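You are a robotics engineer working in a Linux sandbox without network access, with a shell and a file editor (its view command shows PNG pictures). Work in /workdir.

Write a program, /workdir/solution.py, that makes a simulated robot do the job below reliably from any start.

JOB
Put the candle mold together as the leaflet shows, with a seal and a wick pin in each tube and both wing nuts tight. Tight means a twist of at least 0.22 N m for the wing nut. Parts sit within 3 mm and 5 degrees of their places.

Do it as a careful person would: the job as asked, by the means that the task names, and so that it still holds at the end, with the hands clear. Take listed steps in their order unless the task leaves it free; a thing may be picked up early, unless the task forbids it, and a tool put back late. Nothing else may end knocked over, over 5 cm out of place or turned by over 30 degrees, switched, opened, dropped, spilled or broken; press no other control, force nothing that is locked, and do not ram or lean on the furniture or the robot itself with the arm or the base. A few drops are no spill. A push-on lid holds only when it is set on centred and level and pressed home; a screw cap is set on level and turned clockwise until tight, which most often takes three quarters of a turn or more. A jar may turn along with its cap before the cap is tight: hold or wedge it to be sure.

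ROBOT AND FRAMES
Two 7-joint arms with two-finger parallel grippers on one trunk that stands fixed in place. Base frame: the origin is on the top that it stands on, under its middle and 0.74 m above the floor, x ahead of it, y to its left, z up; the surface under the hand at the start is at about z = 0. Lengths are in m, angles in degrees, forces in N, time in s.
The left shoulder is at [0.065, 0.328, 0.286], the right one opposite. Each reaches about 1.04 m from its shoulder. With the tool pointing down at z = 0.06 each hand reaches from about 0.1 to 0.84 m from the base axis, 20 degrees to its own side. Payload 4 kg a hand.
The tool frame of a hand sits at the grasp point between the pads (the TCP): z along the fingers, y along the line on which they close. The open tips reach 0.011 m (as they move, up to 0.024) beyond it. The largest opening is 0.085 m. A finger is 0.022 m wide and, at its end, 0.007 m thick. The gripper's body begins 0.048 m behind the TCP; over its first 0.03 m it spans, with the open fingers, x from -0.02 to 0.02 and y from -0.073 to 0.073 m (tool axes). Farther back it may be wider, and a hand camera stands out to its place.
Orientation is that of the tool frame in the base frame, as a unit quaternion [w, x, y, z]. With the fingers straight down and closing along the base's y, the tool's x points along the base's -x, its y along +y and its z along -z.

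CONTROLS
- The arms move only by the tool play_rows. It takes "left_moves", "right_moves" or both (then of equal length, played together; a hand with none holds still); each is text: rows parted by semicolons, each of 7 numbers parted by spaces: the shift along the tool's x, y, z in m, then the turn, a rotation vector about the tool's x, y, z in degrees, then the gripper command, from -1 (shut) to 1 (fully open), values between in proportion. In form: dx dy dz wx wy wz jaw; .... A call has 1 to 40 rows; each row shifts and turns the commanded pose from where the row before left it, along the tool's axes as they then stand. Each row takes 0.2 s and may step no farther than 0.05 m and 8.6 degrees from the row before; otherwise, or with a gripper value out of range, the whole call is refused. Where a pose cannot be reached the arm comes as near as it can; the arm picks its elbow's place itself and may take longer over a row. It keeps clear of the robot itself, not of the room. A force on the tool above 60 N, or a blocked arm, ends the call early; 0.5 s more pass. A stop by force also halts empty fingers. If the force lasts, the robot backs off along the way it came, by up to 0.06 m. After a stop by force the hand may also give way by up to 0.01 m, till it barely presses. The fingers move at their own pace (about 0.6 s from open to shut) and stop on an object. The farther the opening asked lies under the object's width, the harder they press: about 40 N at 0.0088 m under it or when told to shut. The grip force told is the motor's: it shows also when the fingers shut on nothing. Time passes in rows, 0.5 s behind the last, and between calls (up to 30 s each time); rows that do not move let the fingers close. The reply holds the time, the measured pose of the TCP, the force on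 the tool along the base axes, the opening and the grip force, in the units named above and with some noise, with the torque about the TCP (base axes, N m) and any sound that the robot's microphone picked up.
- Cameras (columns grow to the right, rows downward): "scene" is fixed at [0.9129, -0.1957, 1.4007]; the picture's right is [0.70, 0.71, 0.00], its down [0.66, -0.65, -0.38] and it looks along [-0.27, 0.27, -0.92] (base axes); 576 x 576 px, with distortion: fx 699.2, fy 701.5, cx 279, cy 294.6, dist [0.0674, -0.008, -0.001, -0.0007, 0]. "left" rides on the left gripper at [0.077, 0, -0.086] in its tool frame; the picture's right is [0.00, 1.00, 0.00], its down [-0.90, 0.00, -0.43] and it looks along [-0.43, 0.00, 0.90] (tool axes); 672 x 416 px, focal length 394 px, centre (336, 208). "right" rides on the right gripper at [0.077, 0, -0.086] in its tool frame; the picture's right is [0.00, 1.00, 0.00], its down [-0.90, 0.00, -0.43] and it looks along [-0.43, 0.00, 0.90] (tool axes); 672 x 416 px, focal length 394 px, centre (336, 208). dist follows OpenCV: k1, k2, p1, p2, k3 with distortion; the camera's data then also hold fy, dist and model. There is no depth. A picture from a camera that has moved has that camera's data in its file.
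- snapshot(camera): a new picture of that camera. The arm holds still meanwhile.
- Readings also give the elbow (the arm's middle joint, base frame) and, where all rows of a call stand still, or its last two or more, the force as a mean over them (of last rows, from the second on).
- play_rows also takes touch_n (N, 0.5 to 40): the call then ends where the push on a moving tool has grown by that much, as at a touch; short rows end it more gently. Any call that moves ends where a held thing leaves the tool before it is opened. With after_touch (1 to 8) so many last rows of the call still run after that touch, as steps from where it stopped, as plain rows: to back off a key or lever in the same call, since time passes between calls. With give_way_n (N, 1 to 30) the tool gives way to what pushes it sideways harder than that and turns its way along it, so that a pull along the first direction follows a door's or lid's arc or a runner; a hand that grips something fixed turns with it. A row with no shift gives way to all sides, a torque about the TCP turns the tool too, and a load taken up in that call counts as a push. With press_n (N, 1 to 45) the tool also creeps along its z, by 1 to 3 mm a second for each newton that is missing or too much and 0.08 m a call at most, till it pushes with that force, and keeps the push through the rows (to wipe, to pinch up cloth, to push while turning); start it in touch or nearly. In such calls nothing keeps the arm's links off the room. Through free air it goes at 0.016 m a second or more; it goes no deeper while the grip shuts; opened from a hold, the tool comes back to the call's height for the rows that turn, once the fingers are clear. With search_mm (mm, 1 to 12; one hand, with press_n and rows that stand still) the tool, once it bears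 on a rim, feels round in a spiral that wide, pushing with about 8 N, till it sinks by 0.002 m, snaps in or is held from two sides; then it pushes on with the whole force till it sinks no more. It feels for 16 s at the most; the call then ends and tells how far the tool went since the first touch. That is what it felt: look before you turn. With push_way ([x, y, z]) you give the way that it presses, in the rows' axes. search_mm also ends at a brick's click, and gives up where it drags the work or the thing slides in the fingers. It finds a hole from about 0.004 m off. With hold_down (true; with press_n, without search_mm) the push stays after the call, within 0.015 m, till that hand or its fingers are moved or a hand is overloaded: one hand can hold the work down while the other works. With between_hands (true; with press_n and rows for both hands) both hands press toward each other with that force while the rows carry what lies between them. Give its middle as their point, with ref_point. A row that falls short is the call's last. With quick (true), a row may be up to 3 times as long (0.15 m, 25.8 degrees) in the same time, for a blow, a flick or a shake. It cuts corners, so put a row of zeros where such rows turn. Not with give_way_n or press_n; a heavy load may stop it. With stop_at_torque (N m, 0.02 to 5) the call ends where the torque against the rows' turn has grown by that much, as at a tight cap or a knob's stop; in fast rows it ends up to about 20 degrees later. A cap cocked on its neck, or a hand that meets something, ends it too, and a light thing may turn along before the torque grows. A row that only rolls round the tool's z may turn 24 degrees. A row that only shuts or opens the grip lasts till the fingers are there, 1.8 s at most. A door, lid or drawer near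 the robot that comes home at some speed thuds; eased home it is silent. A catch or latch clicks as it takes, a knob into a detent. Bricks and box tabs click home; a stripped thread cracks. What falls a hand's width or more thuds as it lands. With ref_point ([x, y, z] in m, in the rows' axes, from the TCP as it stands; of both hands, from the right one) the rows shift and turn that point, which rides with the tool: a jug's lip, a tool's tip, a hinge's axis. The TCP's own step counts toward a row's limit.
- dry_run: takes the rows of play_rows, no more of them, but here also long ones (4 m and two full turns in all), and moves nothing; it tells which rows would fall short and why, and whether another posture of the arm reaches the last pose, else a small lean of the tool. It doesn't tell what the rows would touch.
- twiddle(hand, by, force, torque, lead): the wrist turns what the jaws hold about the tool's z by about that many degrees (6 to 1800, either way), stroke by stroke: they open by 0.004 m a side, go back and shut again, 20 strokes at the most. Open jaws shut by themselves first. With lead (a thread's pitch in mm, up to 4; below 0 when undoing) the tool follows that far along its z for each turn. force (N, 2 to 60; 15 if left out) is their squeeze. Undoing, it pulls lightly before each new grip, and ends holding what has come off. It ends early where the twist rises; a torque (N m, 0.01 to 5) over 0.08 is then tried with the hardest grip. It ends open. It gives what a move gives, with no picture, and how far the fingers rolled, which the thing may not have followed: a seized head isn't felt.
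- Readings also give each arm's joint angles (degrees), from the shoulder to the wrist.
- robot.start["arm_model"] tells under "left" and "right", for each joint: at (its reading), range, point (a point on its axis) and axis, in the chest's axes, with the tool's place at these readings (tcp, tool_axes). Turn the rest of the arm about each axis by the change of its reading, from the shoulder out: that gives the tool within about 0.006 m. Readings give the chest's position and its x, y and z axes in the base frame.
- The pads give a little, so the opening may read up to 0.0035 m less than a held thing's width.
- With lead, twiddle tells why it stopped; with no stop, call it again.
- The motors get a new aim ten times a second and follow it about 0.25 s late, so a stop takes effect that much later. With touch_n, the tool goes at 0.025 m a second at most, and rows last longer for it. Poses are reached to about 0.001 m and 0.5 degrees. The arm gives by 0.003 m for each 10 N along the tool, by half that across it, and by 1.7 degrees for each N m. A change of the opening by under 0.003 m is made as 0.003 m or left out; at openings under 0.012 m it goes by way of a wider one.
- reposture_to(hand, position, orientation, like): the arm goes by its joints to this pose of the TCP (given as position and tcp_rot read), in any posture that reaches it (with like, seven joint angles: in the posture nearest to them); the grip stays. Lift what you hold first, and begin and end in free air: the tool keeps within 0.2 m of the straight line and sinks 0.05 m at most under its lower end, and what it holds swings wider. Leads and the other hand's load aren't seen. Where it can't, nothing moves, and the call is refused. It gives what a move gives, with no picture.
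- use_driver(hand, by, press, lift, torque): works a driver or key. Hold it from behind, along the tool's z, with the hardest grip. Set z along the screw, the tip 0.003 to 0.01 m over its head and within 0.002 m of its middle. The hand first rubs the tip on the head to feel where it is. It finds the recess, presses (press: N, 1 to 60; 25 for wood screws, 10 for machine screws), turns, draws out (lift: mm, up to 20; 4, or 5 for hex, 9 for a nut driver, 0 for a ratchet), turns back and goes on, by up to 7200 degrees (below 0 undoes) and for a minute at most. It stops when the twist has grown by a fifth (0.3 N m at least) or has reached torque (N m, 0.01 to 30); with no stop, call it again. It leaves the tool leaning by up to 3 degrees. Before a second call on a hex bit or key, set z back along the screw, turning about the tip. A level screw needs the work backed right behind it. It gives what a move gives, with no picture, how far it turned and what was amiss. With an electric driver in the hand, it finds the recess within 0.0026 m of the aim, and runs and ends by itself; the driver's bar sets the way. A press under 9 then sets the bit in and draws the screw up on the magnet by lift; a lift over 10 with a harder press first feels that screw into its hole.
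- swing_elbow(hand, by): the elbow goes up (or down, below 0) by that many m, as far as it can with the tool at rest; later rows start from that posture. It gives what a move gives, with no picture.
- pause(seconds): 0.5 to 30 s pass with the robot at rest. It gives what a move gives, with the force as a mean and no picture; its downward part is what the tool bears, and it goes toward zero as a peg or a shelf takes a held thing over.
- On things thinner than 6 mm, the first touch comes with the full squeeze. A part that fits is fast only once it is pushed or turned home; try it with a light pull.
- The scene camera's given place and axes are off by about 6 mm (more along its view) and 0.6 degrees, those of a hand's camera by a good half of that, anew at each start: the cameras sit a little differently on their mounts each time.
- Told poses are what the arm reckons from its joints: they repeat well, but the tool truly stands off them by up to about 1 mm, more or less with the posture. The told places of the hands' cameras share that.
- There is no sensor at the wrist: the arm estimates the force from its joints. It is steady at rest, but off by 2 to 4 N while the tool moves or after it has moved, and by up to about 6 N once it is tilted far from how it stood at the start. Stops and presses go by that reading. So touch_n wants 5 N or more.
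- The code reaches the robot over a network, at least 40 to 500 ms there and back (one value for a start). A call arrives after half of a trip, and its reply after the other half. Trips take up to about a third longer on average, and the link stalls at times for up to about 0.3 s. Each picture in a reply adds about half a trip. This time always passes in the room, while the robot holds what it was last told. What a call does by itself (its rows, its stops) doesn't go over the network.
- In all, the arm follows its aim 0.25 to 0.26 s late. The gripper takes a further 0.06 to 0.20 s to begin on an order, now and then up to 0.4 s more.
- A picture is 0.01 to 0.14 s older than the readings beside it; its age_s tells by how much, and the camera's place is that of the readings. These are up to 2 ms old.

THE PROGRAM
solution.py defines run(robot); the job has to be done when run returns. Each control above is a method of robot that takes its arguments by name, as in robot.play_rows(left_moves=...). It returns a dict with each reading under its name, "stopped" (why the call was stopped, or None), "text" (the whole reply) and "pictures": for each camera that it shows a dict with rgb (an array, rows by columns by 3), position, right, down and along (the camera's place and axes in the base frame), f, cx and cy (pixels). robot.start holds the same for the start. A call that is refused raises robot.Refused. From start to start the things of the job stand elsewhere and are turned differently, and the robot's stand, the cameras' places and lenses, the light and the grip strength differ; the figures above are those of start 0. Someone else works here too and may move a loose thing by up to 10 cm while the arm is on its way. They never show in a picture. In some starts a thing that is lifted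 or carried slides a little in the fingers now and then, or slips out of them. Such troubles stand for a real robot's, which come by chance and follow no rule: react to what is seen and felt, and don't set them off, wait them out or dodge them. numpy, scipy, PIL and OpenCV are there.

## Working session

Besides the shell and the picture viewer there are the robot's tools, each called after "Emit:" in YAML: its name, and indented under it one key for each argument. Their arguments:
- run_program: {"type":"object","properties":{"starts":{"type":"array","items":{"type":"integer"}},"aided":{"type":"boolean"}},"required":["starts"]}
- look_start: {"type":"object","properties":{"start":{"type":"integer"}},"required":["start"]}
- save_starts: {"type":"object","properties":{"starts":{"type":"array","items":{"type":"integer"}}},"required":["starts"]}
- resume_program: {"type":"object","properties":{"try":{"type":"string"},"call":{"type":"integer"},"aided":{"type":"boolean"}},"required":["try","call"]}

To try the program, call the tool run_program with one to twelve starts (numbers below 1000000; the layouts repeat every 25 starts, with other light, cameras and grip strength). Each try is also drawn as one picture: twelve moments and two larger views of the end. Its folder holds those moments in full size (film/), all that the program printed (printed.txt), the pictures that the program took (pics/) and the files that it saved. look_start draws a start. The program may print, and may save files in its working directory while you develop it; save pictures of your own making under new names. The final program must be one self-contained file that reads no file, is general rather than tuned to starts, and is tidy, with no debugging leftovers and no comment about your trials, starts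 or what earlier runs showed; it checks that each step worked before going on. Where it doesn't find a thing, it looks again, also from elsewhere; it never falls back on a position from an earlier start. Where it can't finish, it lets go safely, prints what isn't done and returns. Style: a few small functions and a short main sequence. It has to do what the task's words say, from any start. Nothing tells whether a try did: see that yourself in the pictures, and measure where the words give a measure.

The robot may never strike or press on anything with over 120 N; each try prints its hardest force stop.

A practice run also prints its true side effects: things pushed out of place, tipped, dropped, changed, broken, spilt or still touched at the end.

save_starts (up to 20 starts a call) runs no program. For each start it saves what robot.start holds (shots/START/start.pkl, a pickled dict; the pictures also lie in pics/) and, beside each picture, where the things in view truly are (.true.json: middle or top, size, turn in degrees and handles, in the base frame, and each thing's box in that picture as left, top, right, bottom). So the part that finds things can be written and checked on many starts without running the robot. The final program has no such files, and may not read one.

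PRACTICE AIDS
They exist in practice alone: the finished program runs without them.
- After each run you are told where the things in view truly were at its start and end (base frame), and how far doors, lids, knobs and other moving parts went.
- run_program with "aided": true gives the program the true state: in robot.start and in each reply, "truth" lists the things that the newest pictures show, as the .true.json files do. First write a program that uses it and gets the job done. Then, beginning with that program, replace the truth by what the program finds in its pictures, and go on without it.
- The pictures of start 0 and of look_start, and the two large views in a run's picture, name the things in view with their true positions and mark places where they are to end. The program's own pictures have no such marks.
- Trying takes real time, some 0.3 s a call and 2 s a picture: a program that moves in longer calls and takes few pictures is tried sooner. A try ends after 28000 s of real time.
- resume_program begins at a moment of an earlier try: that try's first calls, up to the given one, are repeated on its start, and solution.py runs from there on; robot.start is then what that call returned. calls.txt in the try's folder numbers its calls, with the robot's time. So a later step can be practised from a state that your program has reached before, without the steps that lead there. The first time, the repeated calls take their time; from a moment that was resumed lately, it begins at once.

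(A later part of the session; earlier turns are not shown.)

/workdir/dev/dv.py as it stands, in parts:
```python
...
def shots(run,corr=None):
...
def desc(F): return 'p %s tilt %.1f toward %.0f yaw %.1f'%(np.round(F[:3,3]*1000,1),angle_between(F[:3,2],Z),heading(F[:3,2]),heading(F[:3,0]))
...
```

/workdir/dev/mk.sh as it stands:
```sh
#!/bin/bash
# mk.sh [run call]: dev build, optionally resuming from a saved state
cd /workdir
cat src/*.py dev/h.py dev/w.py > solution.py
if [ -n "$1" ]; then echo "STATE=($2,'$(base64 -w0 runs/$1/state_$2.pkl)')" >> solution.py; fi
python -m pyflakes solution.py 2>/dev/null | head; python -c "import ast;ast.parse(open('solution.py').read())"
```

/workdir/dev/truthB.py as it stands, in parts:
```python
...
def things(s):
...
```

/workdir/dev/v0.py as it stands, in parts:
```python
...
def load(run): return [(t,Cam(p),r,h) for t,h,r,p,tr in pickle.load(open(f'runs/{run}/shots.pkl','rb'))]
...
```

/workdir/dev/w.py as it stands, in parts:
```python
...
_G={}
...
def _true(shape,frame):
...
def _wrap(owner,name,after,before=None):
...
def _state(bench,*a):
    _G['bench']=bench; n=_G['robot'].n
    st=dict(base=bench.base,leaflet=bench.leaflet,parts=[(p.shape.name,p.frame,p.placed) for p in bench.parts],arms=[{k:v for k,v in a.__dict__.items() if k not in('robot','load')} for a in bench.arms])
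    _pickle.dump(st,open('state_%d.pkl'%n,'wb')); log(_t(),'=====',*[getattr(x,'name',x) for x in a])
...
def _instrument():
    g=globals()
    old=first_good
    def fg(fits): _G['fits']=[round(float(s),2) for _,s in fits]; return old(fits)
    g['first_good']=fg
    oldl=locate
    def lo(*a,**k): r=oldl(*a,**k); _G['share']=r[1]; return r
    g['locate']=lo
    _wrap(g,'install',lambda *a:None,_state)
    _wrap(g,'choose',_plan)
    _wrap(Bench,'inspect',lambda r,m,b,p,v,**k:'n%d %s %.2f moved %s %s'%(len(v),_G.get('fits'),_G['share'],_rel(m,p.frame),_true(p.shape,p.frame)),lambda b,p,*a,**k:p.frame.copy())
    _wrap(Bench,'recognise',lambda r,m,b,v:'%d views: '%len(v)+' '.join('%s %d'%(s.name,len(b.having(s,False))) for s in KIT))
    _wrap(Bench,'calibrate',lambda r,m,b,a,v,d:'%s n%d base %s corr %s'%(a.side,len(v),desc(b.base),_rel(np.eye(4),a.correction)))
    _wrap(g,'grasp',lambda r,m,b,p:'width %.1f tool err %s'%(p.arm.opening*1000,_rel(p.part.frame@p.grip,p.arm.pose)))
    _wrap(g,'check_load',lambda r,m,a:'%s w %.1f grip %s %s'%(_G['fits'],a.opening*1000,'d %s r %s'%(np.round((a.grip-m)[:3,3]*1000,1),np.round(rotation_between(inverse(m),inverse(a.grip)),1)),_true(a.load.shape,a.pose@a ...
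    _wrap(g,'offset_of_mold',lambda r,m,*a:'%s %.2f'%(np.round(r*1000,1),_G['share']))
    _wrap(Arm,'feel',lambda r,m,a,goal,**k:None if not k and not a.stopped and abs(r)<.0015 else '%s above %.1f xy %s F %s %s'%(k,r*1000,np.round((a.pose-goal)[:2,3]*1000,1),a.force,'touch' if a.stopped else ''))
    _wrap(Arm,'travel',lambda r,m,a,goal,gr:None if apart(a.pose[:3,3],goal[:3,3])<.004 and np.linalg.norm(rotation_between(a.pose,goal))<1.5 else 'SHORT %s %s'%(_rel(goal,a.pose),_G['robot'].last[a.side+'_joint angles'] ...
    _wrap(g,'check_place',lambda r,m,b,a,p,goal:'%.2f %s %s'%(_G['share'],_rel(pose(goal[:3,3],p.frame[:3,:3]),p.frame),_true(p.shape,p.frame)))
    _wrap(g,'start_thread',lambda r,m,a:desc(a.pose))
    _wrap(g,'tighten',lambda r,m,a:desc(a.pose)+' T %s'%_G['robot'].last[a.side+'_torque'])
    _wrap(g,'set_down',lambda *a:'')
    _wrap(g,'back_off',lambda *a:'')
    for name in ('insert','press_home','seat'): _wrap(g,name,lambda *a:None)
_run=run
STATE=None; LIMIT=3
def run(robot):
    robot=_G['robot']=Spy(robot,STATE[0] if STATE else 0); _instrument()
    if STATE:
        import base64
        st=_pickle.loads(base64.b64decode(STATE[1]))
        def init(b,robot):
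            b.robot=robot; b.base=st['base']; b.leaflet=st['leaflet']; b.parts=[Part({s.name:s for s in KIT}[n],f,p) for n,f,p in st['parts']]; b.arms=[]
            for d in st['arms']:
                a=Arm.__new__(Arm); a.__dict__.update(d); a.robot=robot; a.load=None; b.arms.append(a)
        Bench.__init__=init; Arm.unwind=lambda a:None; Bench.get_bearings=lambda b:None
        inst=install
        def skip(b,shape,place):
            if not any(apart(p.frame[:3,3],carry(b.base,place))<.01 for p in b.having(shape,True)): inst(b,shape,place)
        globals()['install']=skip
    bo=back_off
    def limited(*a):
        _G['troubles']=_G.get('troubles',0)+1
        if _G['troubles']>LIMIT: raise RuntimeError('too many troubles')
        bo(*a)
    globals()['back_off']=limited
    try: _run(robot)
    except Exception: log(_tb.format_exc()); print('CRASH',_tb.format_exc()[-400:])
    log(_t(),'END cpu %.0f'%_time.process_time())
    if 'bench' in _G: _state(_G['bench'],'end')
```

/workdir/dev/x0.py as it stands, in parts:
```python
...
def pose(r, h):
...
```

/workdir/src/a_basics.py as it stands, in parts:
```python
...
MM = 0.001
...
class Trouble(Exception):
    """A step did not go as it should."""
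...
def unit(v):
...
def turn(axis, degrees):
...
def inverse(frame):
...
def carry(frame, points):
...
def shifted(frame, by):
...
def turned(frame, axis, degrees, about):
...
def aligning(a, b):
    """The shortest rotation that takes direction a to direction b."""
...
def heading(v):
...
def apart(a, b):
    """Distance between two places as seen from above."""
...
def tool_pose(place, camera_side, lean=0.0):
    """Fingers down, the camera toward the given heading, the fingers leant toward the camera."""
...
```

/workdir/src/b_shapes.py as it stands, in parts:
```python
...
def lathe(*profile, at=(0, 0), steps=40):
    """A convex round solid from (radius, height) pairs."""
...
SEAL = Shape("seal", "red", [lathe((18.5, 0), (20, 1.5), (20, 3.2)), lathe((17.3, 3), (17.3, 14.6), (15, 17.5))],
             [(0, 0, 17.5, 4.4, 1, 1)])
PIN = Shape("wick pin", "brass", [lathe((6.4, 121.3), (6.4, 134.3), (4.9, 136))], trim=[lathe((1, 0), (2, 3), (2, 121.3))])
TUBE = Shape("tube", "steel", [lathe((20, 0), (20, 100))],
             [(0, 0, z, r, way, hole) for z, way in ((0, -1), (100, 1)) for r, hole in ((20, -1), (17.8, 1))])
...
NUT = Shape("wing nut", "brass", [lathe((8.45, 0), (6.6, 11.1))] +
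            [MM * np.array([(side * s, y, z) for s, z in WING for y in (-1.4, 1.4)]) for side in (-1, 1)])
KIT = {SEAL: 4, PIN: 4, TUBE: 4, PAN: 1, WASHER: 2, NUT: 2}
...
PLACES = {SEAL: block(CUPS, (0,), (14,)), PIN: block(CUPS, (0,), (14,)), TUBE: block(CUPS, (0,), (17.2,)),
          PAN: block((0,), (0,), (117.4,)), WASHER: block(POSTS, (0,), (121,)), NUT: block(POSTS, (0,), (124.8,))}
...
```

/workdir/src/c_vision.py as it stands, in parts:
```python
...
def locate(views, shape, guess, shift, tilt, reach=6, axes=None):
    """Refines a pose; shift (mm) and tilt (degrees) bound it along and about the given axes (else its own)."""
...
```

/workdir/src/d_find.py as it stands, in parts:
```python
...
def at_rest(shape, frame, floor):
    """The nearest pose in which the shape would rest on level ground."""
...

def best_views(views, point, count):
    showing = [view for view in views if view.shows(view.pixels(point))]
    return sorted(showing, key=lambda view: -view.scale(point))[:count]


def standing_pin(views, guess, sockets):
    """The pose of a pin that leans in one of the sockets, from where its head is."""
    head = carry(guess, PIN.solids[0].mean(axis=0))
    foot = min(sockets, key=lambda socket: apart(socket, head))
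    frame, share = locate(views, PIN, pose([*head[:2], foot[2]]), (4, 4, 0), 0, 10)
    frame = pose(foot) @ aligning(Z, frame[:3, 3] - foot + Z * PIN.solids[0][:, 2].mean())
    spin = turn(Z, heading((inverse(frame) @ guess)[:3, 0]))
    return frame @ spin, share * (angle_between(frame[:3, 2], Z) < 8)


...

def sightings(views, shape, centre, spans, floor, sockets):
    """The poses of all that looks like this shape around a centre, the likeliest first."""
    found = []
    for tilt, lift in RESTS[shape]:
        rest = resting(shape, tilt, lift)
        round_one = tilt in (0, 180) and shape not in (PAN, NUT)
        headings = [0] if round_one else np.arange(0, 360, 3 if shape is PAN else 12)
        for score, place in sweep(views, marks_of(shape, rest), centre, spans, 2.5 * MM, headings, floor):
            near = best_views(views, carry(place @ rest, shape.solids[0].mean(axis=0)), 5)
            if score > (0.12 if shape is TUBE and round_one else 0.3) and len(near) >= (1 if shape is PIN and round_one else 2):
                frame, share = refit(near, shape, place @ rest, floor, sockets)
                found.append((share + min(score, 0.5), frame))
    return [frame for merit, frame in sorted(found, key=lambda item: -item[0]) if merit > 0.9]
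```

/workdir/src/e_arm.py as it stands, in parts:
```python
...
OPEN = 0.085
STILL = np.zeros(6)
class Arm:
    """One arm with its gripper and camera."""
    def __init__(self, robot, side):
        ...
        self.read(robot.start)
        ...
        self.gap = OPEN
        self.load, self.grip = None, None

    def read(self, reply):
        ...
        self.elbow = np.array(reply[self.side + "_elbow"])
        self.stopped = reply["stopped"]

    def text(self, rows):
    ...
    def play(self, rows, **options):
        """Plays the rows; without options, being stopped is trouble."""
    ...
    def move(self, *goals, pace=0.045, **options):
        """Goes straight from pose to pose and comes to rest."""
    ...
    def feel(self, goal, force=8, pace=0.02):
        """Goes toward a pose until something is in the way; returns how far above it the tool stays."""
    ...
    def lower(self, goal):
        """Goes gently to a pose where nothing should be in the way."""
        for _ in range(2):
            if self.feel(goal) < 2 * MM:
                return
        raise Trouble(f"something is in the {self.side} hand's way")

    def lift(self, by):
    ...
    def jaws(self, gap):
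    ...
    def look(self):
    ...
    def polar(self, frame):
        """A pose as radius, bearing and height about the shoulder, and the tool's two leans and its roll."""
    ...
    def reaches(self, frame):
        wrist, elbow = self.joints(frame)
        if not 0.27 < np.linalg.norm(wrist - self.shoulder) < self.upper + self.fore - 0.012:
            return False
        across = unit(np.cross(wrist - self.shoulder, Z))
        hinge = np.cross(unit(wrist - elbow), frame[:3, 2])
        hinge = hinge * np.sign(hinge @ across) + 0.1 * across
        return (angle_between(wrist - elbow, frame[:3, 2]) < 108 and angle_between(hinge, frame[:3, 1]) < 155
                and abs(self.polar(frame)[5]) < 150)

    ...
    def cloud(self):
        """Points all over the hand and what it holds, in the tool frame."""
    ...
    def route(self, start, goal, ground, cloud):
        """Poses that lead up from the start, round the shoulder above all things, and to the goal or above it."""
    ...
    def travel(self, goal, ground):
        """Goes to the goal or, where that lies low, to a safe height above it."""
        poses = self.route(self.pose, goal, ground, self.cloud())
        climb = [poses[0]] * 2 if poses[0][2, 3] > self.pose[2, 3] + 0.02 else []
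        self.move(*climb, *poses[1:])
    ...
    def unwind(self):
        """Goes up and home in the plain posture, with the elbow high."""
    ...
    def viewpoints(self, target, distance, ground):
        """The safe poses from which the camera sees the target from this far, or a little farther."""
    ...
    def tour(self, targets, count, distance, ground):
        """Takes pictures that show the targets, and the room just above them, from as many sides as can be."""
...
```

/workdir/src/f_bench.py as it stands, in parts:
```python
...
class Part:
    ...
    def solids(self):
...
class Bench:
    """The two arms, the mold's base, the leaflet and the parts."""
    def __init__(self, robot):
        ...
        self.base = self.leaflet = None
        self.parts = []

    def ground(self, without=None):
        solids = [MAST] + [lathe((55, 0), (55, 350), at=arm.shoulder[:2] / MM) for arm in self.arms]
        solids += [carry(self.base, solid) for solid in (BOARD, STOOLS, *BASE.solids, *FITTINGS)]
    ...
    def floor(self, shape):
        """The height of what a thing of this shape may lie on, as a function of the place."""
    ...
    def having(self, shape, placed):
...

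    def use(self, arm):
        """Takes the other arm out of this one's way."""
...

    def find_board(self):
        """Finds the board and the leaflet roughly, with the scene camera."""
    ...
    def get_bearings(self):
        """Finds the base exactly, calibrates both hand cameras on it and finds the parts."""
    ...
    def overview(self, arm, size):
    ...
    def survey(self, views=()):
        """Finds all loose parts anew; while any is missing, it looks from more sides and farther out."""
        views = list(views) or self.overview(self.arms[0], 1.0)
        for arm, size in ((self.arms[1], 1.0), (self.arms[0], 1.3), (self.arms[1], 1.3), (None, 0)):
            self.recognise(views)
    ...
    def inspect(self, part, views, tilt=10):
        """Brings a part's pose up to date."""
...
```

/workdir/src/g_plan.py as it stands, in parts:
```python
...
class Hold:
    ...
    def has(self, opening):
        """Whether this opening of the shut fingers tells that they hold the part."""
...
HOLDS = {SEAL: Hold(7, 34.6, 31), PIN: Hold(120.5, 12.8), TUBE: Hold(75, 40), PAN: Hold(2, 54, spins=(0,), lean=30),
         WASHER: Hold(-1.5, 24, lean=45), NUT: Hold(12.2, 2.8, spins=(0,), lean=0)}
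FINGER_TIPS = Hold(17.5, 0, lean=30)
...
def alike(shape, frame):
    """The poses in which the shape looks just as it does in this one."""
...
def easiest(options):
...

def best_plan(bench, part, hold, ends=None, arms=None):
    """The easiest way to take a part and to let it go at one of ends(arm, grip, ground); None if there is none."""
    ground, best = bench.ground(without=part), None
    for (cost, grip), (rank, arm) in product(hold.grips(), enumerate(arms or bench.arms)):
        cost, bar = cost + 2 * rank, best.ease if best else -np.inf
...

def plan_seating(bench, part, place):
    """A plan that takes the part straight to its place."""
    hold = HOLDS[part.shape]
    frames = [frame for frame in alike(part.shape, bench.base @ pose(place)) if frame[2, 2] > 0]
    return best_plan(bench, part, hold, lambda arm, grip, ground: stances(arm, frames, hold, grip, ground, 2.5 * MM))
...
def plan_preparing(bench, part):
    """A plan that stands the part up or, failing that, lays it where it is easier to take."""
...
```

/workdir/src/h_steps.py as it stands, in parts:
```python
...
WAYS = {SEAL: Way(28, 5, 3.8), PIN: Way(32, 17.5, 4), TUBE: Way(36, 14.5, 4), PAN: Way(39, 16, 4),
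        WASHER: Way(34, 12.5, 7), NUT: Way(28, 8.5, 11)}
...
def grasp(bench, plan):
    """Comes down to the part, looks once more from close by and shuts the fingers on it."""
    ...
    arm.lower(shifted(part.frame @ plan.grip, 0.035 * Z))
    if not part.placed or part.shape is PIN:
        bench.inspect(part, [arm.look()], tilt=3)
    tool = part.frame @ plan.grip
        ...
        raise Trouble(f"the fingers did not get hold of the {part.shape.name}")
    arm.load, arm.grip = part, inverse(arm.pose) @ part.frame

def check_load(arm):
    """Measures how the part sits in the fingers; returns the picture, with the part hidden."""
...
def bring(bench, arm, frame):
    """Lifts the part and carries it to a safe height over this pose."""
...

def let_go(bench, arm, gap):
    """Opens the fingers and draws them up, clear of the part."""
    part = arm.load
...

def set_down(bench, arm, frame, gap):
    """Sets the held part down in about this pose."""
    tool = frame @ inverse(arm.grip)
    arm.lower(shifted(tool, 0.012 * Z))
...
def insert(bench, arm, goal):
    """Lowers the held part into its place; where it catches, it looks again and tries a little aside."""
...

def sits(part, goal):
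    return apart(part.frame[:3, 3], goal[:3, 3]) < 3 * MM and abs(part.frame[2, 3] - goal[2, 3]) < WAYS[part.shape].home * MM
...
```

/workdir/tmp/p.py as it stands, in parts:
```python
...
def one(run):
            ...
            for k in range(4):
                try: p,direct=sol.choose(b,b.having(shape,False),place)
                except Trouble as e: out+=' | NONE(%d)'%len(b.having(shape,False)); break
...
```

View /workdir/tmp/leaf.png

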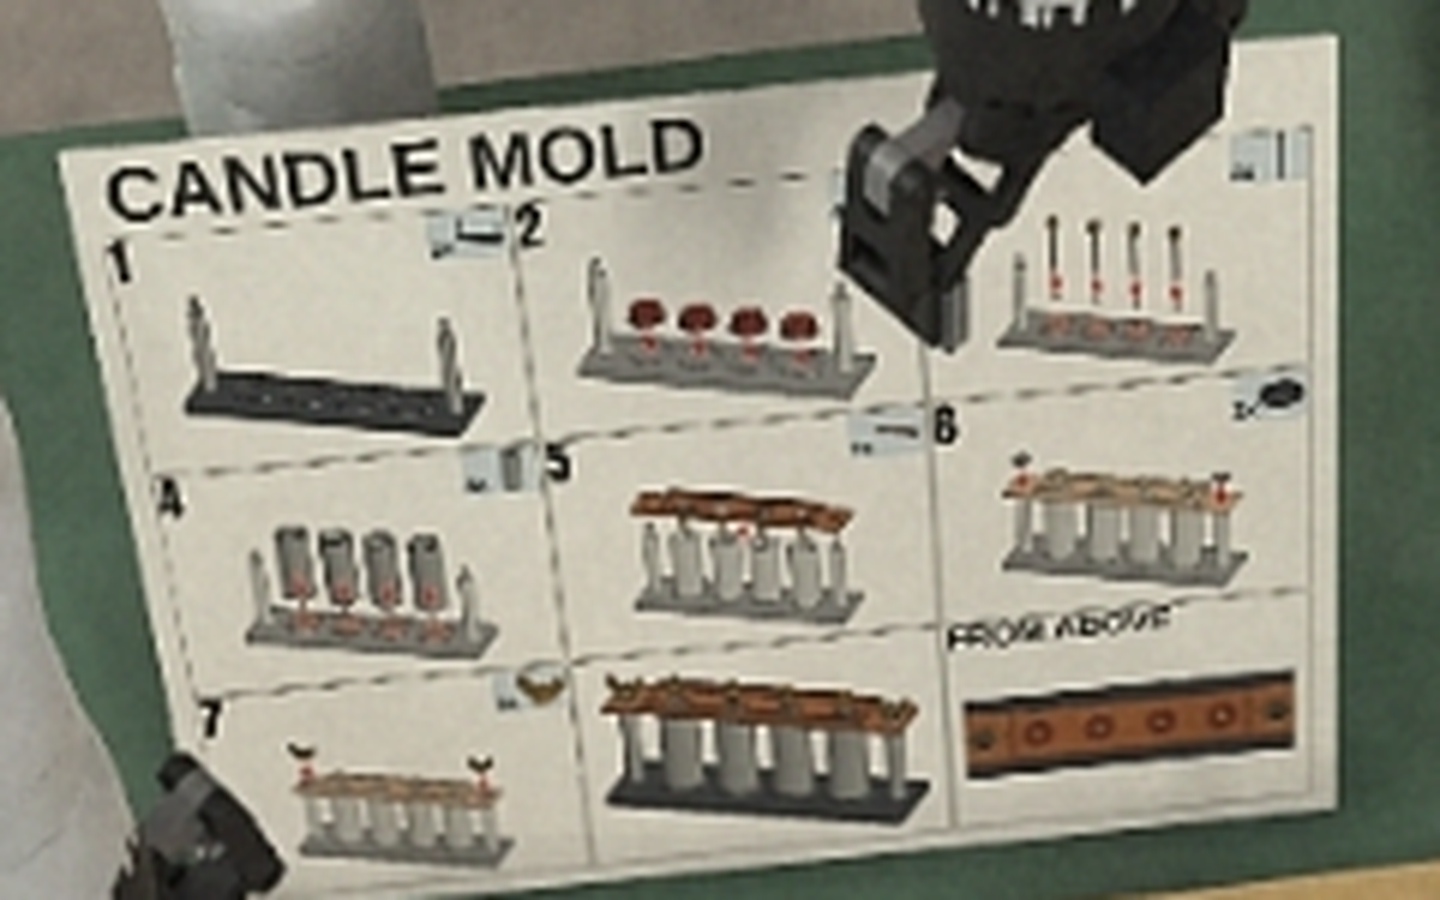

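```bash
cd /workdir && tail -30 runs/009_start0/printed.txt | cut -c1-400; ls runs/01[0-5]*; cat shots/0/pics/000_scene.true.json | head -c 1500
```

```text
right joints allow a turn about the tool's z of: [110.0, -300.0]
chest position: [0.0, -0.0, 0.2858]
chest axes: [[1.0, 0.0, 0.0003], [0.0, 1.0, 0.0001], [-0.0003, -0.0001, 1.0]]
press30 right 109.1 [0.4611, 0.1246, 0.1163] err [ 0.6  1.6 -6.7] [-0.3 -0.   0.1] F [-4.9, -6.1, 27.3] T [-0.54, 0.49, 0.21] w 0.04 39.7 q [44.1, 50.7, -9.5, 63.9, 8.1, 66.6, -91.8] e [0.297, -0.1079, 0.5529] None
time_s: 109.1
left_position: [0.4996, 0.5497, 0.3804]
left_tcp_rot: [0.002, -0.706, 0.708, 0.002]
left_wrist_force: [0.0, -0.1, 0.0]
left_mean force: [-0.03, -0.06, -0.06]
left_torque: [0.1, 0.03, 0.11]
left_gripper_width: 0.0853
left_grasp_force: 0.0
left_joint angles: [-20.7, 24.9, 10.4, 61.3, -4.0, 94.0, 120.0]
left_elbow: [0.2251, 0.3979, 0.667]
right_position: [0.4611, 0.1246, 0.1163]
right_tcp_rot: [0.005, 0.944, -0.329, -0.002]
right_wrist_force: [-4.9, -6.1, 27.3]
right_mean force: [-5.22, -5.72, 24.82]
right_torque: [-0.54, 0.49, 0.21]
right_gripper_width: 0.04
right_grasp_force: 39.7
right_joint angles: [44.1, 50.7, -9.5, 63.9, 8.1, 66.6, -91.8]
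right_elbow: [0.297, -0.1079, 0.5529]
right joints allow a turn about the tool's z of: [120.0, -300.0]
chest position: [0.0, -0.0, 0.2858]
chest axes: [[1.0, 0.0, 0.0004], [0.0, 1.0, 0.0001], [-0.0004, -0.0001, 1.0]]
held 0.2838374562077708 p [-0.8  0.6 97.9] tilt 179.7 toward -41 yaw 52.1 -> p [ 0.4  0.3 97.9] tilt 179.1 toward -170 yaw 52.1
grip right 111.3 [0.4624, 0.126, 0.1189] err [ 1.9  3.  -4.1] [-0.4  0.  -0. ] F [1.3, 0.4, 2.4] T [0.04, -0.05, 0.0] w 0.0595 0.2 q [44.2, 50.9, -9.4, 63.0, 8.0, 67.4, -91.7] e [0.2971, -0.1071, 0.552] None
go right 112.6 [0.4595, 0.1227, 0.1878] err [ -2.9  -3.3 -21.1] [0.5 0.2 0.1] F [0.7, -1.8, -0.3] T [0.22, 0.02, 0.07] w 0.06 0.0 q [44.4, 46.3, -9.4, 59.1, 7.1, 75.3, -91.0] e [0.2808, -0.1218, 0.5771] None
tube p [-85.3  -1.2  17.3] tilt 0.3 toward 126 yaw 0.0 0.7716979405709675
runs/010_start0:
calls.txt
film.png
printed.txt
shots.pkl
solution.py

runs/011_start0:
calls.txt
film.png
printed.txt
shots.pkl
solution.py

runs/012_start0:
calls.txt
film.png
printed.txt
shots.pkl
solution.py

runs/013_start0:
calls.txt
film.png
printed.txt
shots.pkl
solution.py

runs/014_start0:
calls.txt
film.png
printed.txt
shots.pkl
solution.py

runs/015_start0:
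calls.txt
film.png
printed.txt
shots.pkl
solution.py
{"time_s": 0.0, "things": [{"name": "mold tube", "centre": [0.356, 0.04, 0.059], "size": [0.04, 0.04, 0.1], "yaw": 52.0, "tilt": 0, "foot_top_z": [0.009, 0.109], "box": [163, 273, 190, 309]}, {"name": "rubber seal", "centre": [0.437, -0.082, 0.018], "size": [0.04, 0.04, 0.017], "yaw": 9.0, "tilt": 0, "foot_top_z": [0.009, 0.026], "box": [153, 355, 173, 374]}, {"name": "wick pin", "centre": [0.424, -0.01, 0.077], "size": [0.013, 0.013, 0.136], "yaw": 52.0, "tilt": 1, "foot_top_z": [0.009, 0.145], "box": [172, 311, 183, 334]}, {"name": "mold tube", "centre": [0.226, -0.064, 0.059], "size": [0.04, 0.04, 0.1], "yaw": -116.0, "tilt": 0, "foot_top_z": [0.009, 0.109], "box": [82, 265, 111, 301]}, {"name": "rubber seal", "centre": [0.328, -0.023, 0.018], "size": [0.04, 0.04, 0.017], "yaw": -26.0, "tilt": 0, "foot_top_z": [0.009, 0.026], "box": [140, 301, 159, 320]}, {"name": "wick pin", "centre": [0.376, -0.076, 0.077], "size": [0.013, 0.013, 0.136], "yaw": 52.0, "tilt": 1, "foot_top_z": [0.009, 0.145], "box": [129, 318, 144, 339]}, {"name": "mold tube", "centre": [0.742, 0.578, 0.05], "size": [0.04, 0.04, 0.1], "yaw": 23.0, "tilt": 0, "foot_top_z": [0.0, 0.1], "box": [469, 225, 500, 262]}, {"name": "rubber seal", "centre": [0.751, 0.129, 0.009], "size": [0.04, 0.04, 0.017], "yaw": -163.0, "tilt": 0, "foot_top_z": [0.0, 0.017], "box": [333, 389, 353, 409]}, {"name": "wick pin", "centre": [0.686, 0.33, 0.077], "size": [0.013, 0.013, 0.136], "yaw": 52.0, "tilt": 1, "foot_top_z": [0.009
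```

```bash
cd /workdir && cat > tmp/t2.py <<'E'
import pickle,sys
for run in sys.argv[1:]:
    last=None
    for t,h,r,p,tr in pickle.load(open(f'runs/{run}/shots.pkl','rb')):
        T=[(u['name'],tuple(u['centre']),u['tilt']) for u in (tr['things'] if isinstance(tr,dict) else tr or []) if u['name'] in('wick pin','rubber seal') and abs(u['centre'][0]-.458)<.02 and abs(u['centre'][1]-.123)<.02]
        if T and T!=last: print(run,t,r['time_s'],T); last=T
E
python tmp/t2.py 009_start0 010_start0 011_start0 012_start0 013_start0 014_start0 015_start0
```

```text
009_start0 target 31.0 [('rubber seal', (0.458, 0.123, 0.073), 0)]
009_start0 over 33.1 [('rubber seal', (0.458, 0.123, 0.038), 0)]
009_start0 pressed 41.7 [('rubber seal', (0.459, 0.124, 0.032), 0)]
009_start0 placed 50.5 [('rubber seal', (0.458, 0.123, 0.032), 0)]
009_start0 held 62.5 [('rubber seal', (0.458, 0.123, 0.032), 0), ('wick pin', (0.458, 0.122, 0.131), 1)]
009_start0 over 64.6 [('rubber seal', (0.458, 0.123, 0.032), 0), ('wick pin', (0.459, 0.123, 0.115), 1)]
009_start0 touched 68.4 [('rubber seal', (0.458, 0.124, 0.032), 0), ('wick pin', (0.46, 0.124, 0.091), 1)]
009_start0 pressed 76.0 [('rubber seal', (0.459, 0.124, 0.032), 0), ('wick pin', (0.461, 0.125, 0.091), 2)]
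009_start0 placed 79.7 [('rubber seal', (0.459, 0.124, 0.032), 0), ('wick pin', (0.462, 0.124, 0.091), 3)]
009_start0 held 91.1 [('rubber seal', (0.459, 0.124, 0.032), 0), ('wick pin', (0.463, 0.124, 0.091), 3)]
009_start0 touched 101.5 [('rubber seal', (0.459, 0.124, 0.032), 0), ('wick pin', (0.463, 0.124, 0.091), 4)]
009_start0 pressed 109.1 [('rubber seal', (0.459, 0.124, 0.031), 0), ('wick pin', (0.463, 0.124, 0.091), 4)]
009_start0 placed 112.6 [('rubber seal', (0.459, 0.124, 0.032), 0), ('wick pin', (0.463, 0.124, 0.091), 4)]
010_start0 target 31.7 [('rubber seal', (0.457, 0.123, 0.075), 0)]
010_start0 over 33.8 [('rubber seal', (0.458, 0.123, 0.043), 0)]
010_start0 placed 37.7 [('rubber seal', (0.459, 0.124, 0.035), 1)]
010_start0 held 49.2 [('rubber seal', (0.459, 0.124, 0.035), 1), ('wick pin', (0.458, 0.123, 0.133), 1)]
010_start0 over 51.2 [('rubber seal', (0.459, 0.124, 0.035), 1), ('wick pin', (0.457, 0.123, 0.113), 1)]
010_start0 in 53.6 [('rubber seal', (0.458, 0.124, 0.034), 0), ('wick pin', (0.458, 0.124, 0.091), 0)]
010_start0 open 55.0 [('rubber seal', (0.458, 0.124, 0.034), 0), ('wick pin', (0.457, 0.126, 0.091), 2)]
010_start0 placed 105.7 [('rubber seal', (0.458, 0.124, 0.034), 0), ('wick pin', (0.457, 0.127, 0.091), 3)]
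010_start0 in 126.6 [('rubber seal', (0.458, 0.123, 0.033), 0), ('wick pin', (0.456, 0.126, 0.091), 3)]
010_start0 placed 150.7 [('rubber seal', (0.458, 0.123, 0.033), 0), ('wick pin', (0.455, 0.126, 0.091), 3)]
012_start0 pre 134.3 [('rubber seal', (0.458, 0.123, 0.033), 0), ('wick pin', (0.456, 0.126, 0.091), 3)]
012_start0 placed 153.0 [('rubber seal', (0.458, 0.123, 0.033), 0), ('wick pin', (0.455, 0.125, 0.091), 3)]
013_start0 turn 193.5 [('rubber seal', (0.458, 0.123, 0.033), 0), ('wick pin', (0.455, 0.125, 0.091), 3)]
013_start0 turn 196.9 [('wick pin', (0.455, 0.125, 0.091), 3)]
013_start0 turn 219.1 [('wick pin', (0.455, 0.126, 0.091), 3)]
014_start0 turn 299.8 [('rubber seal', (0.458, 0.124, 0.033), 0), ('wick pin', (0.455, 0.126, 0.091), 3)]
014_start0 turn 361.0 [('wick pin', (0.455, 0.126, 0.091), 4)]
015_start0 turn 300.8 [('rubber seal', (0.458, 0.124, 0.033), 0), ('wick pin', (0.455, 0.126, 0.091), 3)]
015_start0 turn 314.7 [('wick pin', (0.456, 0.126, 0.091), 3)]
015_start0 turn 332.4 [('wick pin', (0.455, 0.126, 0.091), 4)]
```

```bash
cd /workdir && cp -r src bak/src_1 && python - <<'E'
import re
def sub(f,a,b,n=1):
    s=open(f).read(); assert s.count(a)>=1,(f,a); open(f,'w').write(s.replace(a,b) if n==0 else s.replace(a,b,n))
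d='src/d_find.py'
sub(d,'''def best_views(''','''def best_fit(fits):
    return max(fits, key=lambda fit: fit[1])


def best_views(''')
sub(d,'''    frame, share = locate(views, PIN, pose([*head[:2], foot[2]]), (4, 4, 0), 0, 10)
''','''    starts = [[*head[:2], foot[2]], *(foot + lathe((6, 0), steps=6))]
    frame, share = best_fit(locate(views, PIN, pose(start), (4, 4, 0), 0, 12) for start in starts)
''')
sub(d,'''def sightings(''','''def fit_in_place(views, shape, goal):
    """The pose of a part that should be in this place of the mold, and how well the pictures bear that out."""
    if shape is PIN:
        return standing_pin(views, goal, [goal[:3, 3]])
    if shape is NUT:
        return best_fit(locate(views, NUT, goal @ pose(Z * up * MM) @ turn(Z, spin), (0.7, 0.7, 3), (0, 0, 15), 8)
                        for up in (0, 6) for spin in range(0, 180, 30))
    return locate(views, shape, goal, (2, 2, 1), 0.5, 6)


def sightings(''')
e='src/e_arm.py'
sub(e,'''        self.load, self.grip = None, None
''','''        self.load = self.grip = self.plan = None
''')
sub(e,'''        self.stopped = reply["stopped"]
''','''        self.angles = reply[self.side + "_joint angles"]
        self.stopped = reply["stopped"]
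''')
sub(e,'''            if self.feel(goal) < 2 * MM:
''','''            if self.feel(goal) < 2 * MM and apart(self.pose[:3, 3], goal[:3, 3]) < 3 * MM:
''')
sub(e,'''        if not 0.27 < np.linalg.norm(wrist - self.shoulder) < self.upper + self.fore - 0.012:
            return False
        across = unit(np.cross(wrist - self.shoulder, Z))
''','''        across = unit(np.cross(wrist - self.shoulder, Z))
        elbow_ahead = (elbow - self.shoulder) @ np.cross(Z, across)
        if elbow_ahead < 0.03 or not 0.27 < np.linalg.norm(wrist - self.shoulder) < self.upper + self.fore - 0.012:
            return False
''')
sub(e,'''        poses = self.route(self.pose, goal, ground, self.cloud())
''','''        if abs(self.angles[2]) > 75 and self.load is None:
            self.unwind()
        poses = self.route(self.pose, goal, ground, self.cloud())
''')
h='src/h_steps.py'
s=open(h).read()
s=s[:s.index('def sits(')]
s=s.replace('''    if not part.placed or part.shape is PIN:
''','''    if not part.placed:
''').replace("arm.load, arm.grip = part, inverse(arm.pose) @ part.frame","arm.load, arm.grip, arm.plan = part, inverse(arm.pose) @ part.frame, plan")
s+='''def sits(views, part, goal):
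    """Whether the pictures show the part in this place; if so, it counts as placed."""
    frame, share = fit_in_place(views, part.shape, goal)
    sideways, height = apart(frame[:3, 3], goal[:3, 3]), frame[2, 3] - goal[2, 3]
    if share > 0.45 and sideways < 3 * MM and abs(height) < WAYS[part.shape].home * MM:
        part.frame, part.placed = frame, True
        return True
    return False


def plan_touching(bench, part, hold):
    plan = best_plan(bench, part, hold)
    if plan is None:
        raise Trouble(f"no hand gets at the {part.shape.name}")
    bench.use(plan.arm)
    return plan


def press_home(bench, seal):
    """Pushes a seal into its cup with the shut finger tips."""
    seal.frame = bench.place_of(seal)
    plan = plan_touching(bench, seal, FINGER_TIPS)
    arm, tool = plan.arm, plan.start.frame @ plan.grip
    arm.gap = 0.0
    arm.travel(tool, bench.ground())
    arm.lower(shifted(tool, 0.02 * Z))
    arm.move(shifted(tool, 0.008 * Z))
    for force in (25, 45):
        height = arm.feel(shifted(tool, -0.02 * Z), force=force, pace=0.0015) - 0.02
        arm.move(shifted(tool, 0.008 * Z))
        if height < 1.2 * MM:
            break
    arm.gap = 0.05
    arm.lift(0.04)
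    if height > 1.2 * MM or not sits([arm.look()], seal, seal.frame):
        raise Trouble("the seal does not go home")


def straighten(bench, pin):
    """Pushes a leaning pin's head just past upright, which levers its foot to the middle of the seal."""
    upright = bench.place_of(pin)
    views = bench.close_views(carry(upright, Z * PIN.height))
    for _ in range(4):
        if not sits(views, pin, upright):
            raise Trouble("the wick pin is not to be seen in its seal")
        lean = carry(pin.frame, Z * PIN.height) - carry(upright, Z * PIN.height)
        tools = [tool_pose(carry(upright, Z * (PIN.height + 0.017)), heading(lean) + side) for side in (-90, 90)]
        options = [(arm, tool) for arm in bench.arms for tool in sorted(tools, key=lambda tool: abs(arm.polar(tool)[5]))
                   if arm.reaches(tool)]
        if np.linalg.norm(lean) < 4.8 * MM or not options:
            return
        (arm, tool), play = options[0], 4 * MM
        bench.use(arm)
        arm.gap = HOLDS[PIN].width * MM + 2 * play
        arm.travel(shifted(tool, lean), bench.ground())
        arm.lower(shifted(tool, lean))
        arm.move(shifted(tool, -unit(lean) * (play + 3 * MM)), pace=0.002)
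        arm.lift(0.035)
        views = [arm.look()]


# ---------------------------------------------------------------- the wing nuts

PITCH = 1.25 * MM
TIGHT = 0.4


def rolls(degrees, step, sink=0.0):
    count = int(np.ceil(abs(degrees) / step))
    return [np.array([0, 0, sink, 0, 0, degrees]) / count] * count


def start_thread(arm):
    """Turns the nut onto its stud under a light push, and tells by a light pull whether the thread took."""
    start = arm.pose
    arm.play(rolls(270, 15) + [STILL], press_n=4)
    turned_on = pose([*start[:2, 3], arm.pose[2, 3]], arm.pose[:3, :3])
    rise = arm.feel(shifted(turned_on, 0.012 * Z), force=10, pace=0.001) + 0.012
    if not arm.stopped or rise > 4 * MM:
        return False
    arm.move(turned_on)
    return True


def screw_down(arm):
    """Turns the held nut, half a turn at a time, until it twice resists with a firm twist."""
    centre = arm.pose[:2, 3]
    for _ in range(24):
        if arm.polar(arm.pose)[5] < -45:
            arm.jaws(0.043)
            arm.play(rolls(-180, 23) + [STILL])
            arm.move(pose([*centre, arm.pose[2, 3]], (aligning(arm.pose[:3, 2], -Z) @ arm.pose)[:3, :3]))
            arm.jaws(0.0)
        if not HOLDS[NUT].has(arm.opening):
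            raise Trouble("the fingers lost the wing nut")
        stroke = min(arm.polar(arm.pose)[5] + 115, 180)
        arm.play(rolls(stroke, 8, PITCH * stroke / 360) + [STILL], stop_at_torque=TIGHT)
        if arm.stopped:
            arm.play(rolls(30, 3) + [STILL], stop_at_torque=TIGHT)
            if arm.stopped and "torque" in arm.stopped:
                return
    raise Trouble("the wing nut does not get tight")


def tighten(bench, nut):
    """Screws a nut tight and makes sure that it has come all the way down."""
    goal = bench.place_of(nut)
    if not sits(bench.close_views(nut.middle), nut, goal):
        raise Trouble("the wing nut is not to be seen on its stud")
    plan = plan_touching(bench, nut, HOLDS[NUT])
    grasp(bench, plan)
    screw_down(plan.arm)
    let_go(plan.arm, plan.end.gap)
    if not sits(bench.close_views(nut.middle), nut, goal) or nut.frame[2, 3] > goal[2, 3] + 3 * MM:
        raise Trouble("the wing nut is not down on its washer")


# ---------------------------------------------------------------- the job

def choose(bench, parts, goal):
    """A plan for one of the parts, and whether it leads straight to the goal."""
    plan = easiest(plan_seating(bench, part, goal) for part in parts)
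    if plan:
        return plan, True
    plan = easiest(plan_preparing(bench, part) for part in parts)
    if plan:
        return plan, False
    raise Trouble("no loose part of this kind is in sight and within reach")


def take(bench, shape, goal):
    """Takes a part so that it can go to the goal, after setting it down in a better pose where need be."""
    for _ in range(5):
        plan, _ = choose(bench, bench.having(shape, placed=False), goal)
        part = plan.part
        bench.inspect(part, bench.close_views(carry(part.frame, shape.solids[0].mean(axis=0)), plan.arm))
        plan, direct = choose(bench, [part], goal)
        grasp(bench, plan)
        if direct:
            return plan
        bring(bench, plan.arm, plan.end.frame)
        if not plan.hold.rough:
            check_load(plan.arm)
        set_down(plan.arm, plan.end)
        part.frame = at_rest(shape, part.frame, bench.floor(shape))
    raise Trouble(f"no {shape.name} lies so that it can be fitted")


def seat(bench, plan):
    """Takes the held part to its place and leaves it there."""
    arm, shape, goal = plan.arm, plan.part.shape, plan.end.frame
    if shape is NUT:
        goal = turned(goal, Z, 140 - arm.polar(goal @ plan.grip)[5], goal[:3, 3])
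    for _ in range(4):
        bring(bench, arm, goal)
        check_load(arm)
        insert(bench, arm, goal)
        if shape is not NUT or start_thread(arm):
            return let_go(arm, plan.end.gap)
    raise Trouble("the wing nut does not take the thread")


def install(bench, shape, goal):
    """Brings one part of this shape to a place in the mold; after trouble it first looks at everything anew."""
    top = carry(goal, Z * shape.height)
    if bench.in_doubt:
        part = Part(shape, goal)
        if sits(bench.close_views(top), part, goal):
            bench.parts.append(part)
        bench.survey()
        if part.placed:
            return
    plan = take(bench, shape, goal)
    seat(bench, plan)
    if not (sits([plan.arm.look()], plan.part, goal) or sits(bench.close_views(top), plan.part, goal)):
        raise Trouble(f"the {shape.name} is not in its place")


def back_off(bench):
    """Frees the hands after trouble: a loose part that is still held goes back where it came from."""
    for arm in bench.arms:
        with suppress(Trouble):
            arm.play([STILL])
            if arm.load and not arm.load.placed and arm.plan.hold.has(arm.opening):
                bring(bench, arm, arm.plan.start.frame)
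                set_down(arm, arm.plan.start)
        arm.load = None
        with suppress(Trouble):
            arm.jaws(max(arm.gap, min(arm.opening + 0.01, OPEN)))
            arm.lift(np.clip(bench.ground().rise(carry(arm.pose, arm.cloud())), 0, 0.04))
    bench.in_doubt = True


def persist(step, bench, *things):
    """Tries a step again and again, with free hands each time."""
    for tries_left in reversed(range(6)):
        try:
            return step(bench, *things)
        except (Trouble, bench.robot.Refused) as trouble:
            back_off(bench)
            if not tries_left:
                raise
            print(f"Trying again: {trouble}.")


def assemble(bench):
    """The leaflet's steps: each kind of part goes in, then its after-care follows."""
    after_care = {SEAL: [(press_home, SEAL)], TUBE: [(straighten, PIN)], NUT: [(tighten, NUT)] * 2 + [(straighten, PIN)]}
    for shape, places in PLACES.items():
        for place in places:
            persist(install, bench, shape, bench.base @ pose(place))
        for step, kind in after_care.get(shape, ()):
            for part in bench.having(kind, placed=True):
                persist(step, bench, part)


def run(robot):
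    bench = Bench(robot)
    try:
        for arm in bench.arms:
            arm.unwind()
        bench.get_bearings()
        assemble(bench)
        print("The mold is together and both wing nuts are tight.")
    except (Trouble, robot.Refused) as trouble:
        missing = [f"{count - len(bench.having(shape, placed=True))} x {shape.name}" for shape, count in KIT.items()]
        print(f"Not finished: {trouble}. Still to be fitted: {', '.join(missing)}.")
    if bench.base is not None:
        with suppress(Trouble, robot.Refused):
            bench.use(None)
'''
s=s.replace("def let_go(bench, arm, gap):","def let_go(arm, gap):").replace('''def set_down(bench, arm, frame, gap):
    """Sets the held part down in about this pose."""
    tool = frame @ inverse(arm.grip)''','''def set_down(arm, stance):
    """Sets the held part down in about this stance."""
    tool = stance.frame @ inverse(arm.grip)''').replace("    let_go(bench, arm, gap)\n","    let_go(arm, stance.gap)\n")
open(h,'w').write(s)
g='src/g_plan.py'
sub(g,"def plan_seating(bench, part, place):","def plan_seating(bench, part, goal):")
sub(g,"alike(part.shape, bench.base @ pose(place))","alike(part.shape, goal)")
sub(g,"def best_plan(bench, part, hold, ends=None, arms=None):","def best_plan(bench, part, hold, ends=None):")
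sub(g,"enumerate(arms or bench.arms)","enumerate(bench.arms)")
f='src/f_bench.py'
sub(f,'''        self.parts = []

''','''        self.parts = []
        self.in_doubt = False

''')
sub(f,'''    def use(self, arm):''','''    def place_of(self, part):
        """The place in the mold that the part is nearest to."""
        goals = [self.base @ pose(place) for place in PLACES[part.shape]]
        return min(goals, key=lambda goal: apart(goal[:3, 3], part.middle))

    def use(self, arm):''')
sub(f,'''    def find_board(''','''    def close_views(self, target, first=None):
        """Two pictures of a place from near by, taken by this arm if it can."""
        for arm, distance in product(sorted(self.arms, key=lambda arm: arm is not first), (0.24, 0.32)):
            if any(True for _ in arm.viewpoints(target, distance, self.ground())):
                return self.tour(arm, target, 2, distance)
        raise Trouble("no camera gets near enough")

    def find_board(''')
sub(f,'''        views = list(views) or self.overview(self.arms[0], 1.0)
''','''        views, self.in_doubt = list(views) or self.overview(self.arms[0], 1.0), False
''')
w='dev/w.py'
s=open(w).read()
s=s.replace("_wrap(g,'install',lambda *a:None,_state)","""oldp=persist
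    def pe(step,bench,*things):
        _G['k']=_G.get('k',0)+1
        if _G['k']<_G.get('skip',0): return
        if UNTIL and _G['k']>UNTIL: raise Trouble('UNTIL')
        _state(bench,_G['k'],step.__name__,getattr(things[0],'shape',things[0])); return oldp(step,bench,*things)
    g['persist']=pe""")
s=s.replace("st=dict(base=","st=dict(k=_G.get('k',0),base=")
s=re.sub(r"    _wrap\(g,'check_place'.*\n","    _wrap(g,'fit_in_place',lambda r,m,v,shape,goal:'%s n%d %.2f d %s %s'%(shape.name,len(v),r[1],np.round((r[0]-goal)[:3,3]*1000,1),_true(shape,r[0])))\n",s)
s=s.replace("_wrap(g,'start_thread',lambda r,m,a:desc(a.pose))","_wrap(g,'start_thread',lambda r,m,a:str(r)+' '+desc(a.pose))").replace("_wrap(g,'tighten'","_wrap(g,'screw_down'").replace("('insert','press_home','seat')","('insert','press_home','install','tighten','straighten')")
s=s[:s.index("        inst=install\n")]+"        _G['skip']=st['k']\n"+s[s.index("    bo=back_off"):]
s=s.replace("STATE=None; LIMIT=3","STATE=None; LIMIT=3; UNTIL=0").replace("b.arms=[]\n","b.arms=[]; b.in_doubt=False\n").replace("a.load=None;","a.load=a.plan=None; a.angles=d.get('angles',[0]*7);").replace("('robot','load')","('robot','load','plan')")
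s=s.replace("Arm.unwind=lambda a:None; Bench.get_bearings=lambda b:None","uw=Arm.unwind; Arm.unwind=lambda a:None; Bench.get_bearings=lambda b:setattr(Arm,'unwind',uw)").replace("st['k']","st.get('k',11)")
open(w,'w').write(s)
E
sed -i 's/sol.choose(b,b.having(shape,False),place)/sol.choose(b,b.having(shape,False),b.base@pose(place))/' tmp/p.py; time python tmp/p.py
```

```text
017_start0
  seal     | l | l | l | l
  wick pin | l | l | l | l
  tube     | l | l | l | NONE(0)
  pan      | l
  washer   | l e3.6 (2.0/16 1.6/16) a0 lean 0>0 | l e1.6 (1.7/16 1.5/16) a15 lean 15>15
  wing nut | DOWN0 l e0.0 (2.0/16 2.6/16) a45 lean 53>45 | l | DOWN98 l e-8.9 (3.6/16 -3.4/16) a112 lean 1>15 | DOWN0 r e-0.6 (2.5/16 2.7/16) a38 lean 60>38 | l
 27s
017_start2
  seal     | l | l | l | l
  wick pin | l | l | l | NONE(0)
  tube     | l | l | l | l
  pan      | l
  washer   | l e3.6 (2.0/16 1.6/16) a0 lean 0>0 | l e1.1 (1.6/16 1.4/16) a22 lean 22>22
  wing nut | DOWN96R l e-2.0 (3.3/16 -3.3/16) a91 lean 22>12 | DOWN0 r e-0.6 (2.4/16 2.9/16) a38 lean 60>38 | l | DOWN98 l e-7.9 (2.2/16 -3.1/16) a105 lean 4>7 | DOWN0 r e-0.5 (2.5/16 2.9/16) a38 lean 60>38 | l
 28s
017_start4
  seal     | l | l | l | l e3.7 (3.3/16 3.0/16) a38 lean 25>38
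  wick pin | l | l | l | l
  tube     | l | l | l | l e0.7 (0.9/16 2.1/16) a30 lean 60>30
  pan      | l
  washer   | l e3.6 (2.0/16 1.6/16) a0 lean 0>0 | l e1.1 (1.6/16 1.4/16) a22 lean 22>22
  wing nut | DOWN87R l e-6.1 (3.4/16 -2.9/16) a88 lean 0>21 | DOWN9 r e-2.5 (3.0/16 2.0/16) a68 lean 30>58 | l | DOWN98 l e-12.1 (1.6/16 -3.8/16) a128 lean 13>30 | DOWN0 l e0.1 (2.6/16 2.5/16) a52 lean 46>52 | l
 22s
017_start5
  seal     | l | l | l | l e0.6 (2.1/16 2.6/16) a60 lean 42>60
  wick pin | l | l | l | l
  tube     | l | l | l e4.3 (3.4/16 2.4/16) a22 lean 22>22 | l e1.4 (2.7/16 2.1/16) a38 lean 54>38
  pan      | l
  washer   | l e3.5 (2.0/16 1.6/16) a0 lean 0>0 | l e2.8 (1.9/16 1.6/16) a7 lean 7>7
  wing nut | DOWN98 l e-6.8 (3.2/16 -3.0/16) a105 lean 10>7 | DOWN0 r e-0.6 (2.4/16 2.9/16) a38 lean 60>38 | l | DOWN98 r e-12.0 (3.1/16 -3.6/16) a135 lean 37>37 | DOWN0 l e0.6 (2.5/16 2.6/16) a45 lean 53>45 | l
 46s
017_start6
  seal     | l | l | l | l
  wick pin | l | l | l | l
  tube     | l | l | l | l e1.7 (2.7/16 2.2/16) a30 lean 56>30
  pan      | l
  washer   | l e3.6 (2.0/16 1.7/16) a0 lean 0>0 | l e1.6 (1.7/16 1.6/16) a15 lean 15>15
  wing nut | DOWN101R l e-0.3 (2.7/16 -3.0/16) a101 lean 0>1 | DOWN0 l e0.6 (2.5/16 2.6/16) a45 lean 53>45 | l | DOWN98 l e-6.7 (3.5/16 -3.1/16) a105 lean 9>7 | DOWN0 r e-0.6 (2.5/16 2.7/16) a38 lean 60>38 | l
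 46s
017_start7
  seal     | l | l | l | l
  wick pin | l | l | l | l
  tube     | l | l | l e5.0 (3.6/16 2.6/16) a15 lean 15>15 | l e3.6 (2.7/16 2.4/16) a22 lean 22>23
  pan      | l
  washer   | l e3.5 (2.0/16 1.6/16) a0 lean 0>0 | l e1.6 (1.7/16 1.6/16) a15 lean 15>15
  wing nut | DOWN94R l e-2.3 (2.2/16 -2.8/16) a90 lean 15>17 | DOWN0 l e0.0 (2.7/16 2.4/16) a52 lean 45>53 | l | DOWN100R l e-3.1 (3.3/16 -4.0/16) a91 lean 30>31 | DOWN0 r e-0.6 (2.4/16 2.9/16) a38 lean 61>38 | l
 36s
017_start9
  seal     | l | l | l | r e4.5 (3.5/16 3.7/16) a7 lean 8>7
  wick pin | l | l | l | NONE(0)
  tube     | l | l | l | l
  pan      | l
  washer   | l e3.7 (2.0/16 1.7/16) a0 lean 0>0 | r e1.9 (2.0/16 1.9/16) a0 lean 0>0
  wing nut | DOWN19 l e-2.7 (2.1/16 1.2/16) a68 lean 51>48 | l | DOWN98 l e-9.0 (1.5/16 -2.9/16) a98 lean 17>2 | DOWN0 r e-0.8 (2.4/16 2.7/16) a38 lean 60>38 | l
 16s
017_start10
  seal     | l | l | l | l
  wick pin | l | l | l | l
  tube     | l | l | l | l e4.9 (3.5/16 2.5/16) a15 lean 15>15
  pan      | r
  washer   | l e3.6 (2.0/16 1.6/16) a0 lean 0>0 | l e3.6 (2.0/16 1.7/16) a0 lean 0>0
  wing nut | DOWN97R l e-0.4 (2.4/16 -2.7/16) a98 lean 0>0 | DOWN0 l e0.6 (2.5/16 2.6/16) a45 lean 53>45 | l | DOWN19 l e-1.9 (2.8/16 1.3/16) a68 lean 46>48 | l
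 16s
017_start13
  seal     | l | l | l | l
  wick pin | l | l | l | l
  tube     | l | l | l | l e5.0 (3.5/16 2.6/16) a15 lean 15>15
  pan      | l
  washer   | l e3.5 (2.0/16 1.6/16) a0 lean 0>0 | l e2.8 (1.9/16 1.6/16) a7 lean 7>7
  wing nut | DOWN0 l e-0.4 (2.7/16 2.3/16) a60 lean 38>60 | l | DOWN98 l e-6.7 (3.5/16 -3.2/16) a105 lean 8>7 | DOWN0 l e-0.2 (2.9/16 2.4/16) a60 lean 38>60 | l
 26s
017_start15
  seal     | l | l | l | l
  wick pin | l | l | l | l
  tube     | l | l | l | NONE(0)
  pan      | l
  washer   | l e3.6 (2.0/16 1.6/16) a0 lean 0>0 | l e3.7 (2.0/16 1.7/16) a0 lean 0>0
  wing nut | DOWN9 l e-0.5 (3.1/16 1.9/16) a60 lean 39>50 | l | DOWN0 r e-1.9 (2.8/16 2.7/16) a60 lean 48>60 | l
 9s
017_start16
  seal     | l | l | l | r e3.9 (2.9/16 3.7/16) a7 lean 8>7
  wick pin | l | l | l | l
  tube     | l | l | l | r e4.8 (3.8/16 3.0/16) a0 lean 0>0
  pan      | l
  washer   | l e3.7 (2.0/16 1.7/16) a0 lean 0>0 | r e2.3 (2.4/16 1.9/16) a0 lean 0>0
  wing nut | DOWN0 r e-2.8 (2.2/16 2.5/16) a60 lean 40>60 | l | DOWN98 l e-6.0 (3.6/16 -3.6/16) a90 lean 7>14 | DOWN0 r e-0.6 (2.5/16 2.7/16) a38 lean 60>38 | l
 16s
017_start23
  seal     | l | l | l | l e3.9 (3.5/16 3.0/16) a38 lean 14>38
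  wick pin | l | l | l | l
  tube     | l | l | l | l
  pan      | r e4.5 (2.7/16 3.8/16) a0 lean 17>0
  washer   | l e3.6 (2.0/16 1.6/16) a0 lean 0>0 | l e1.1 (1.6/16 1.4/16) a22 lean 22>23
  wing nut | DOWN0 l e-0.9 (1.1/16 2.6/16) a45 lean 52>45 | l | DOWN92R l e-5.7 (0.5/16 -3.2/16) a95 lean 7>25 | DOWN9 r e-2.5 (3.0/16 2.1/16) a68 lean 31>58 | l
 22s
real	2m54.472s
user	5m7.685s
sys	0m1.276s
```

```bash
cd /workdir && dev/mk.sh 019_start0 212
```

```text
(no output)
```

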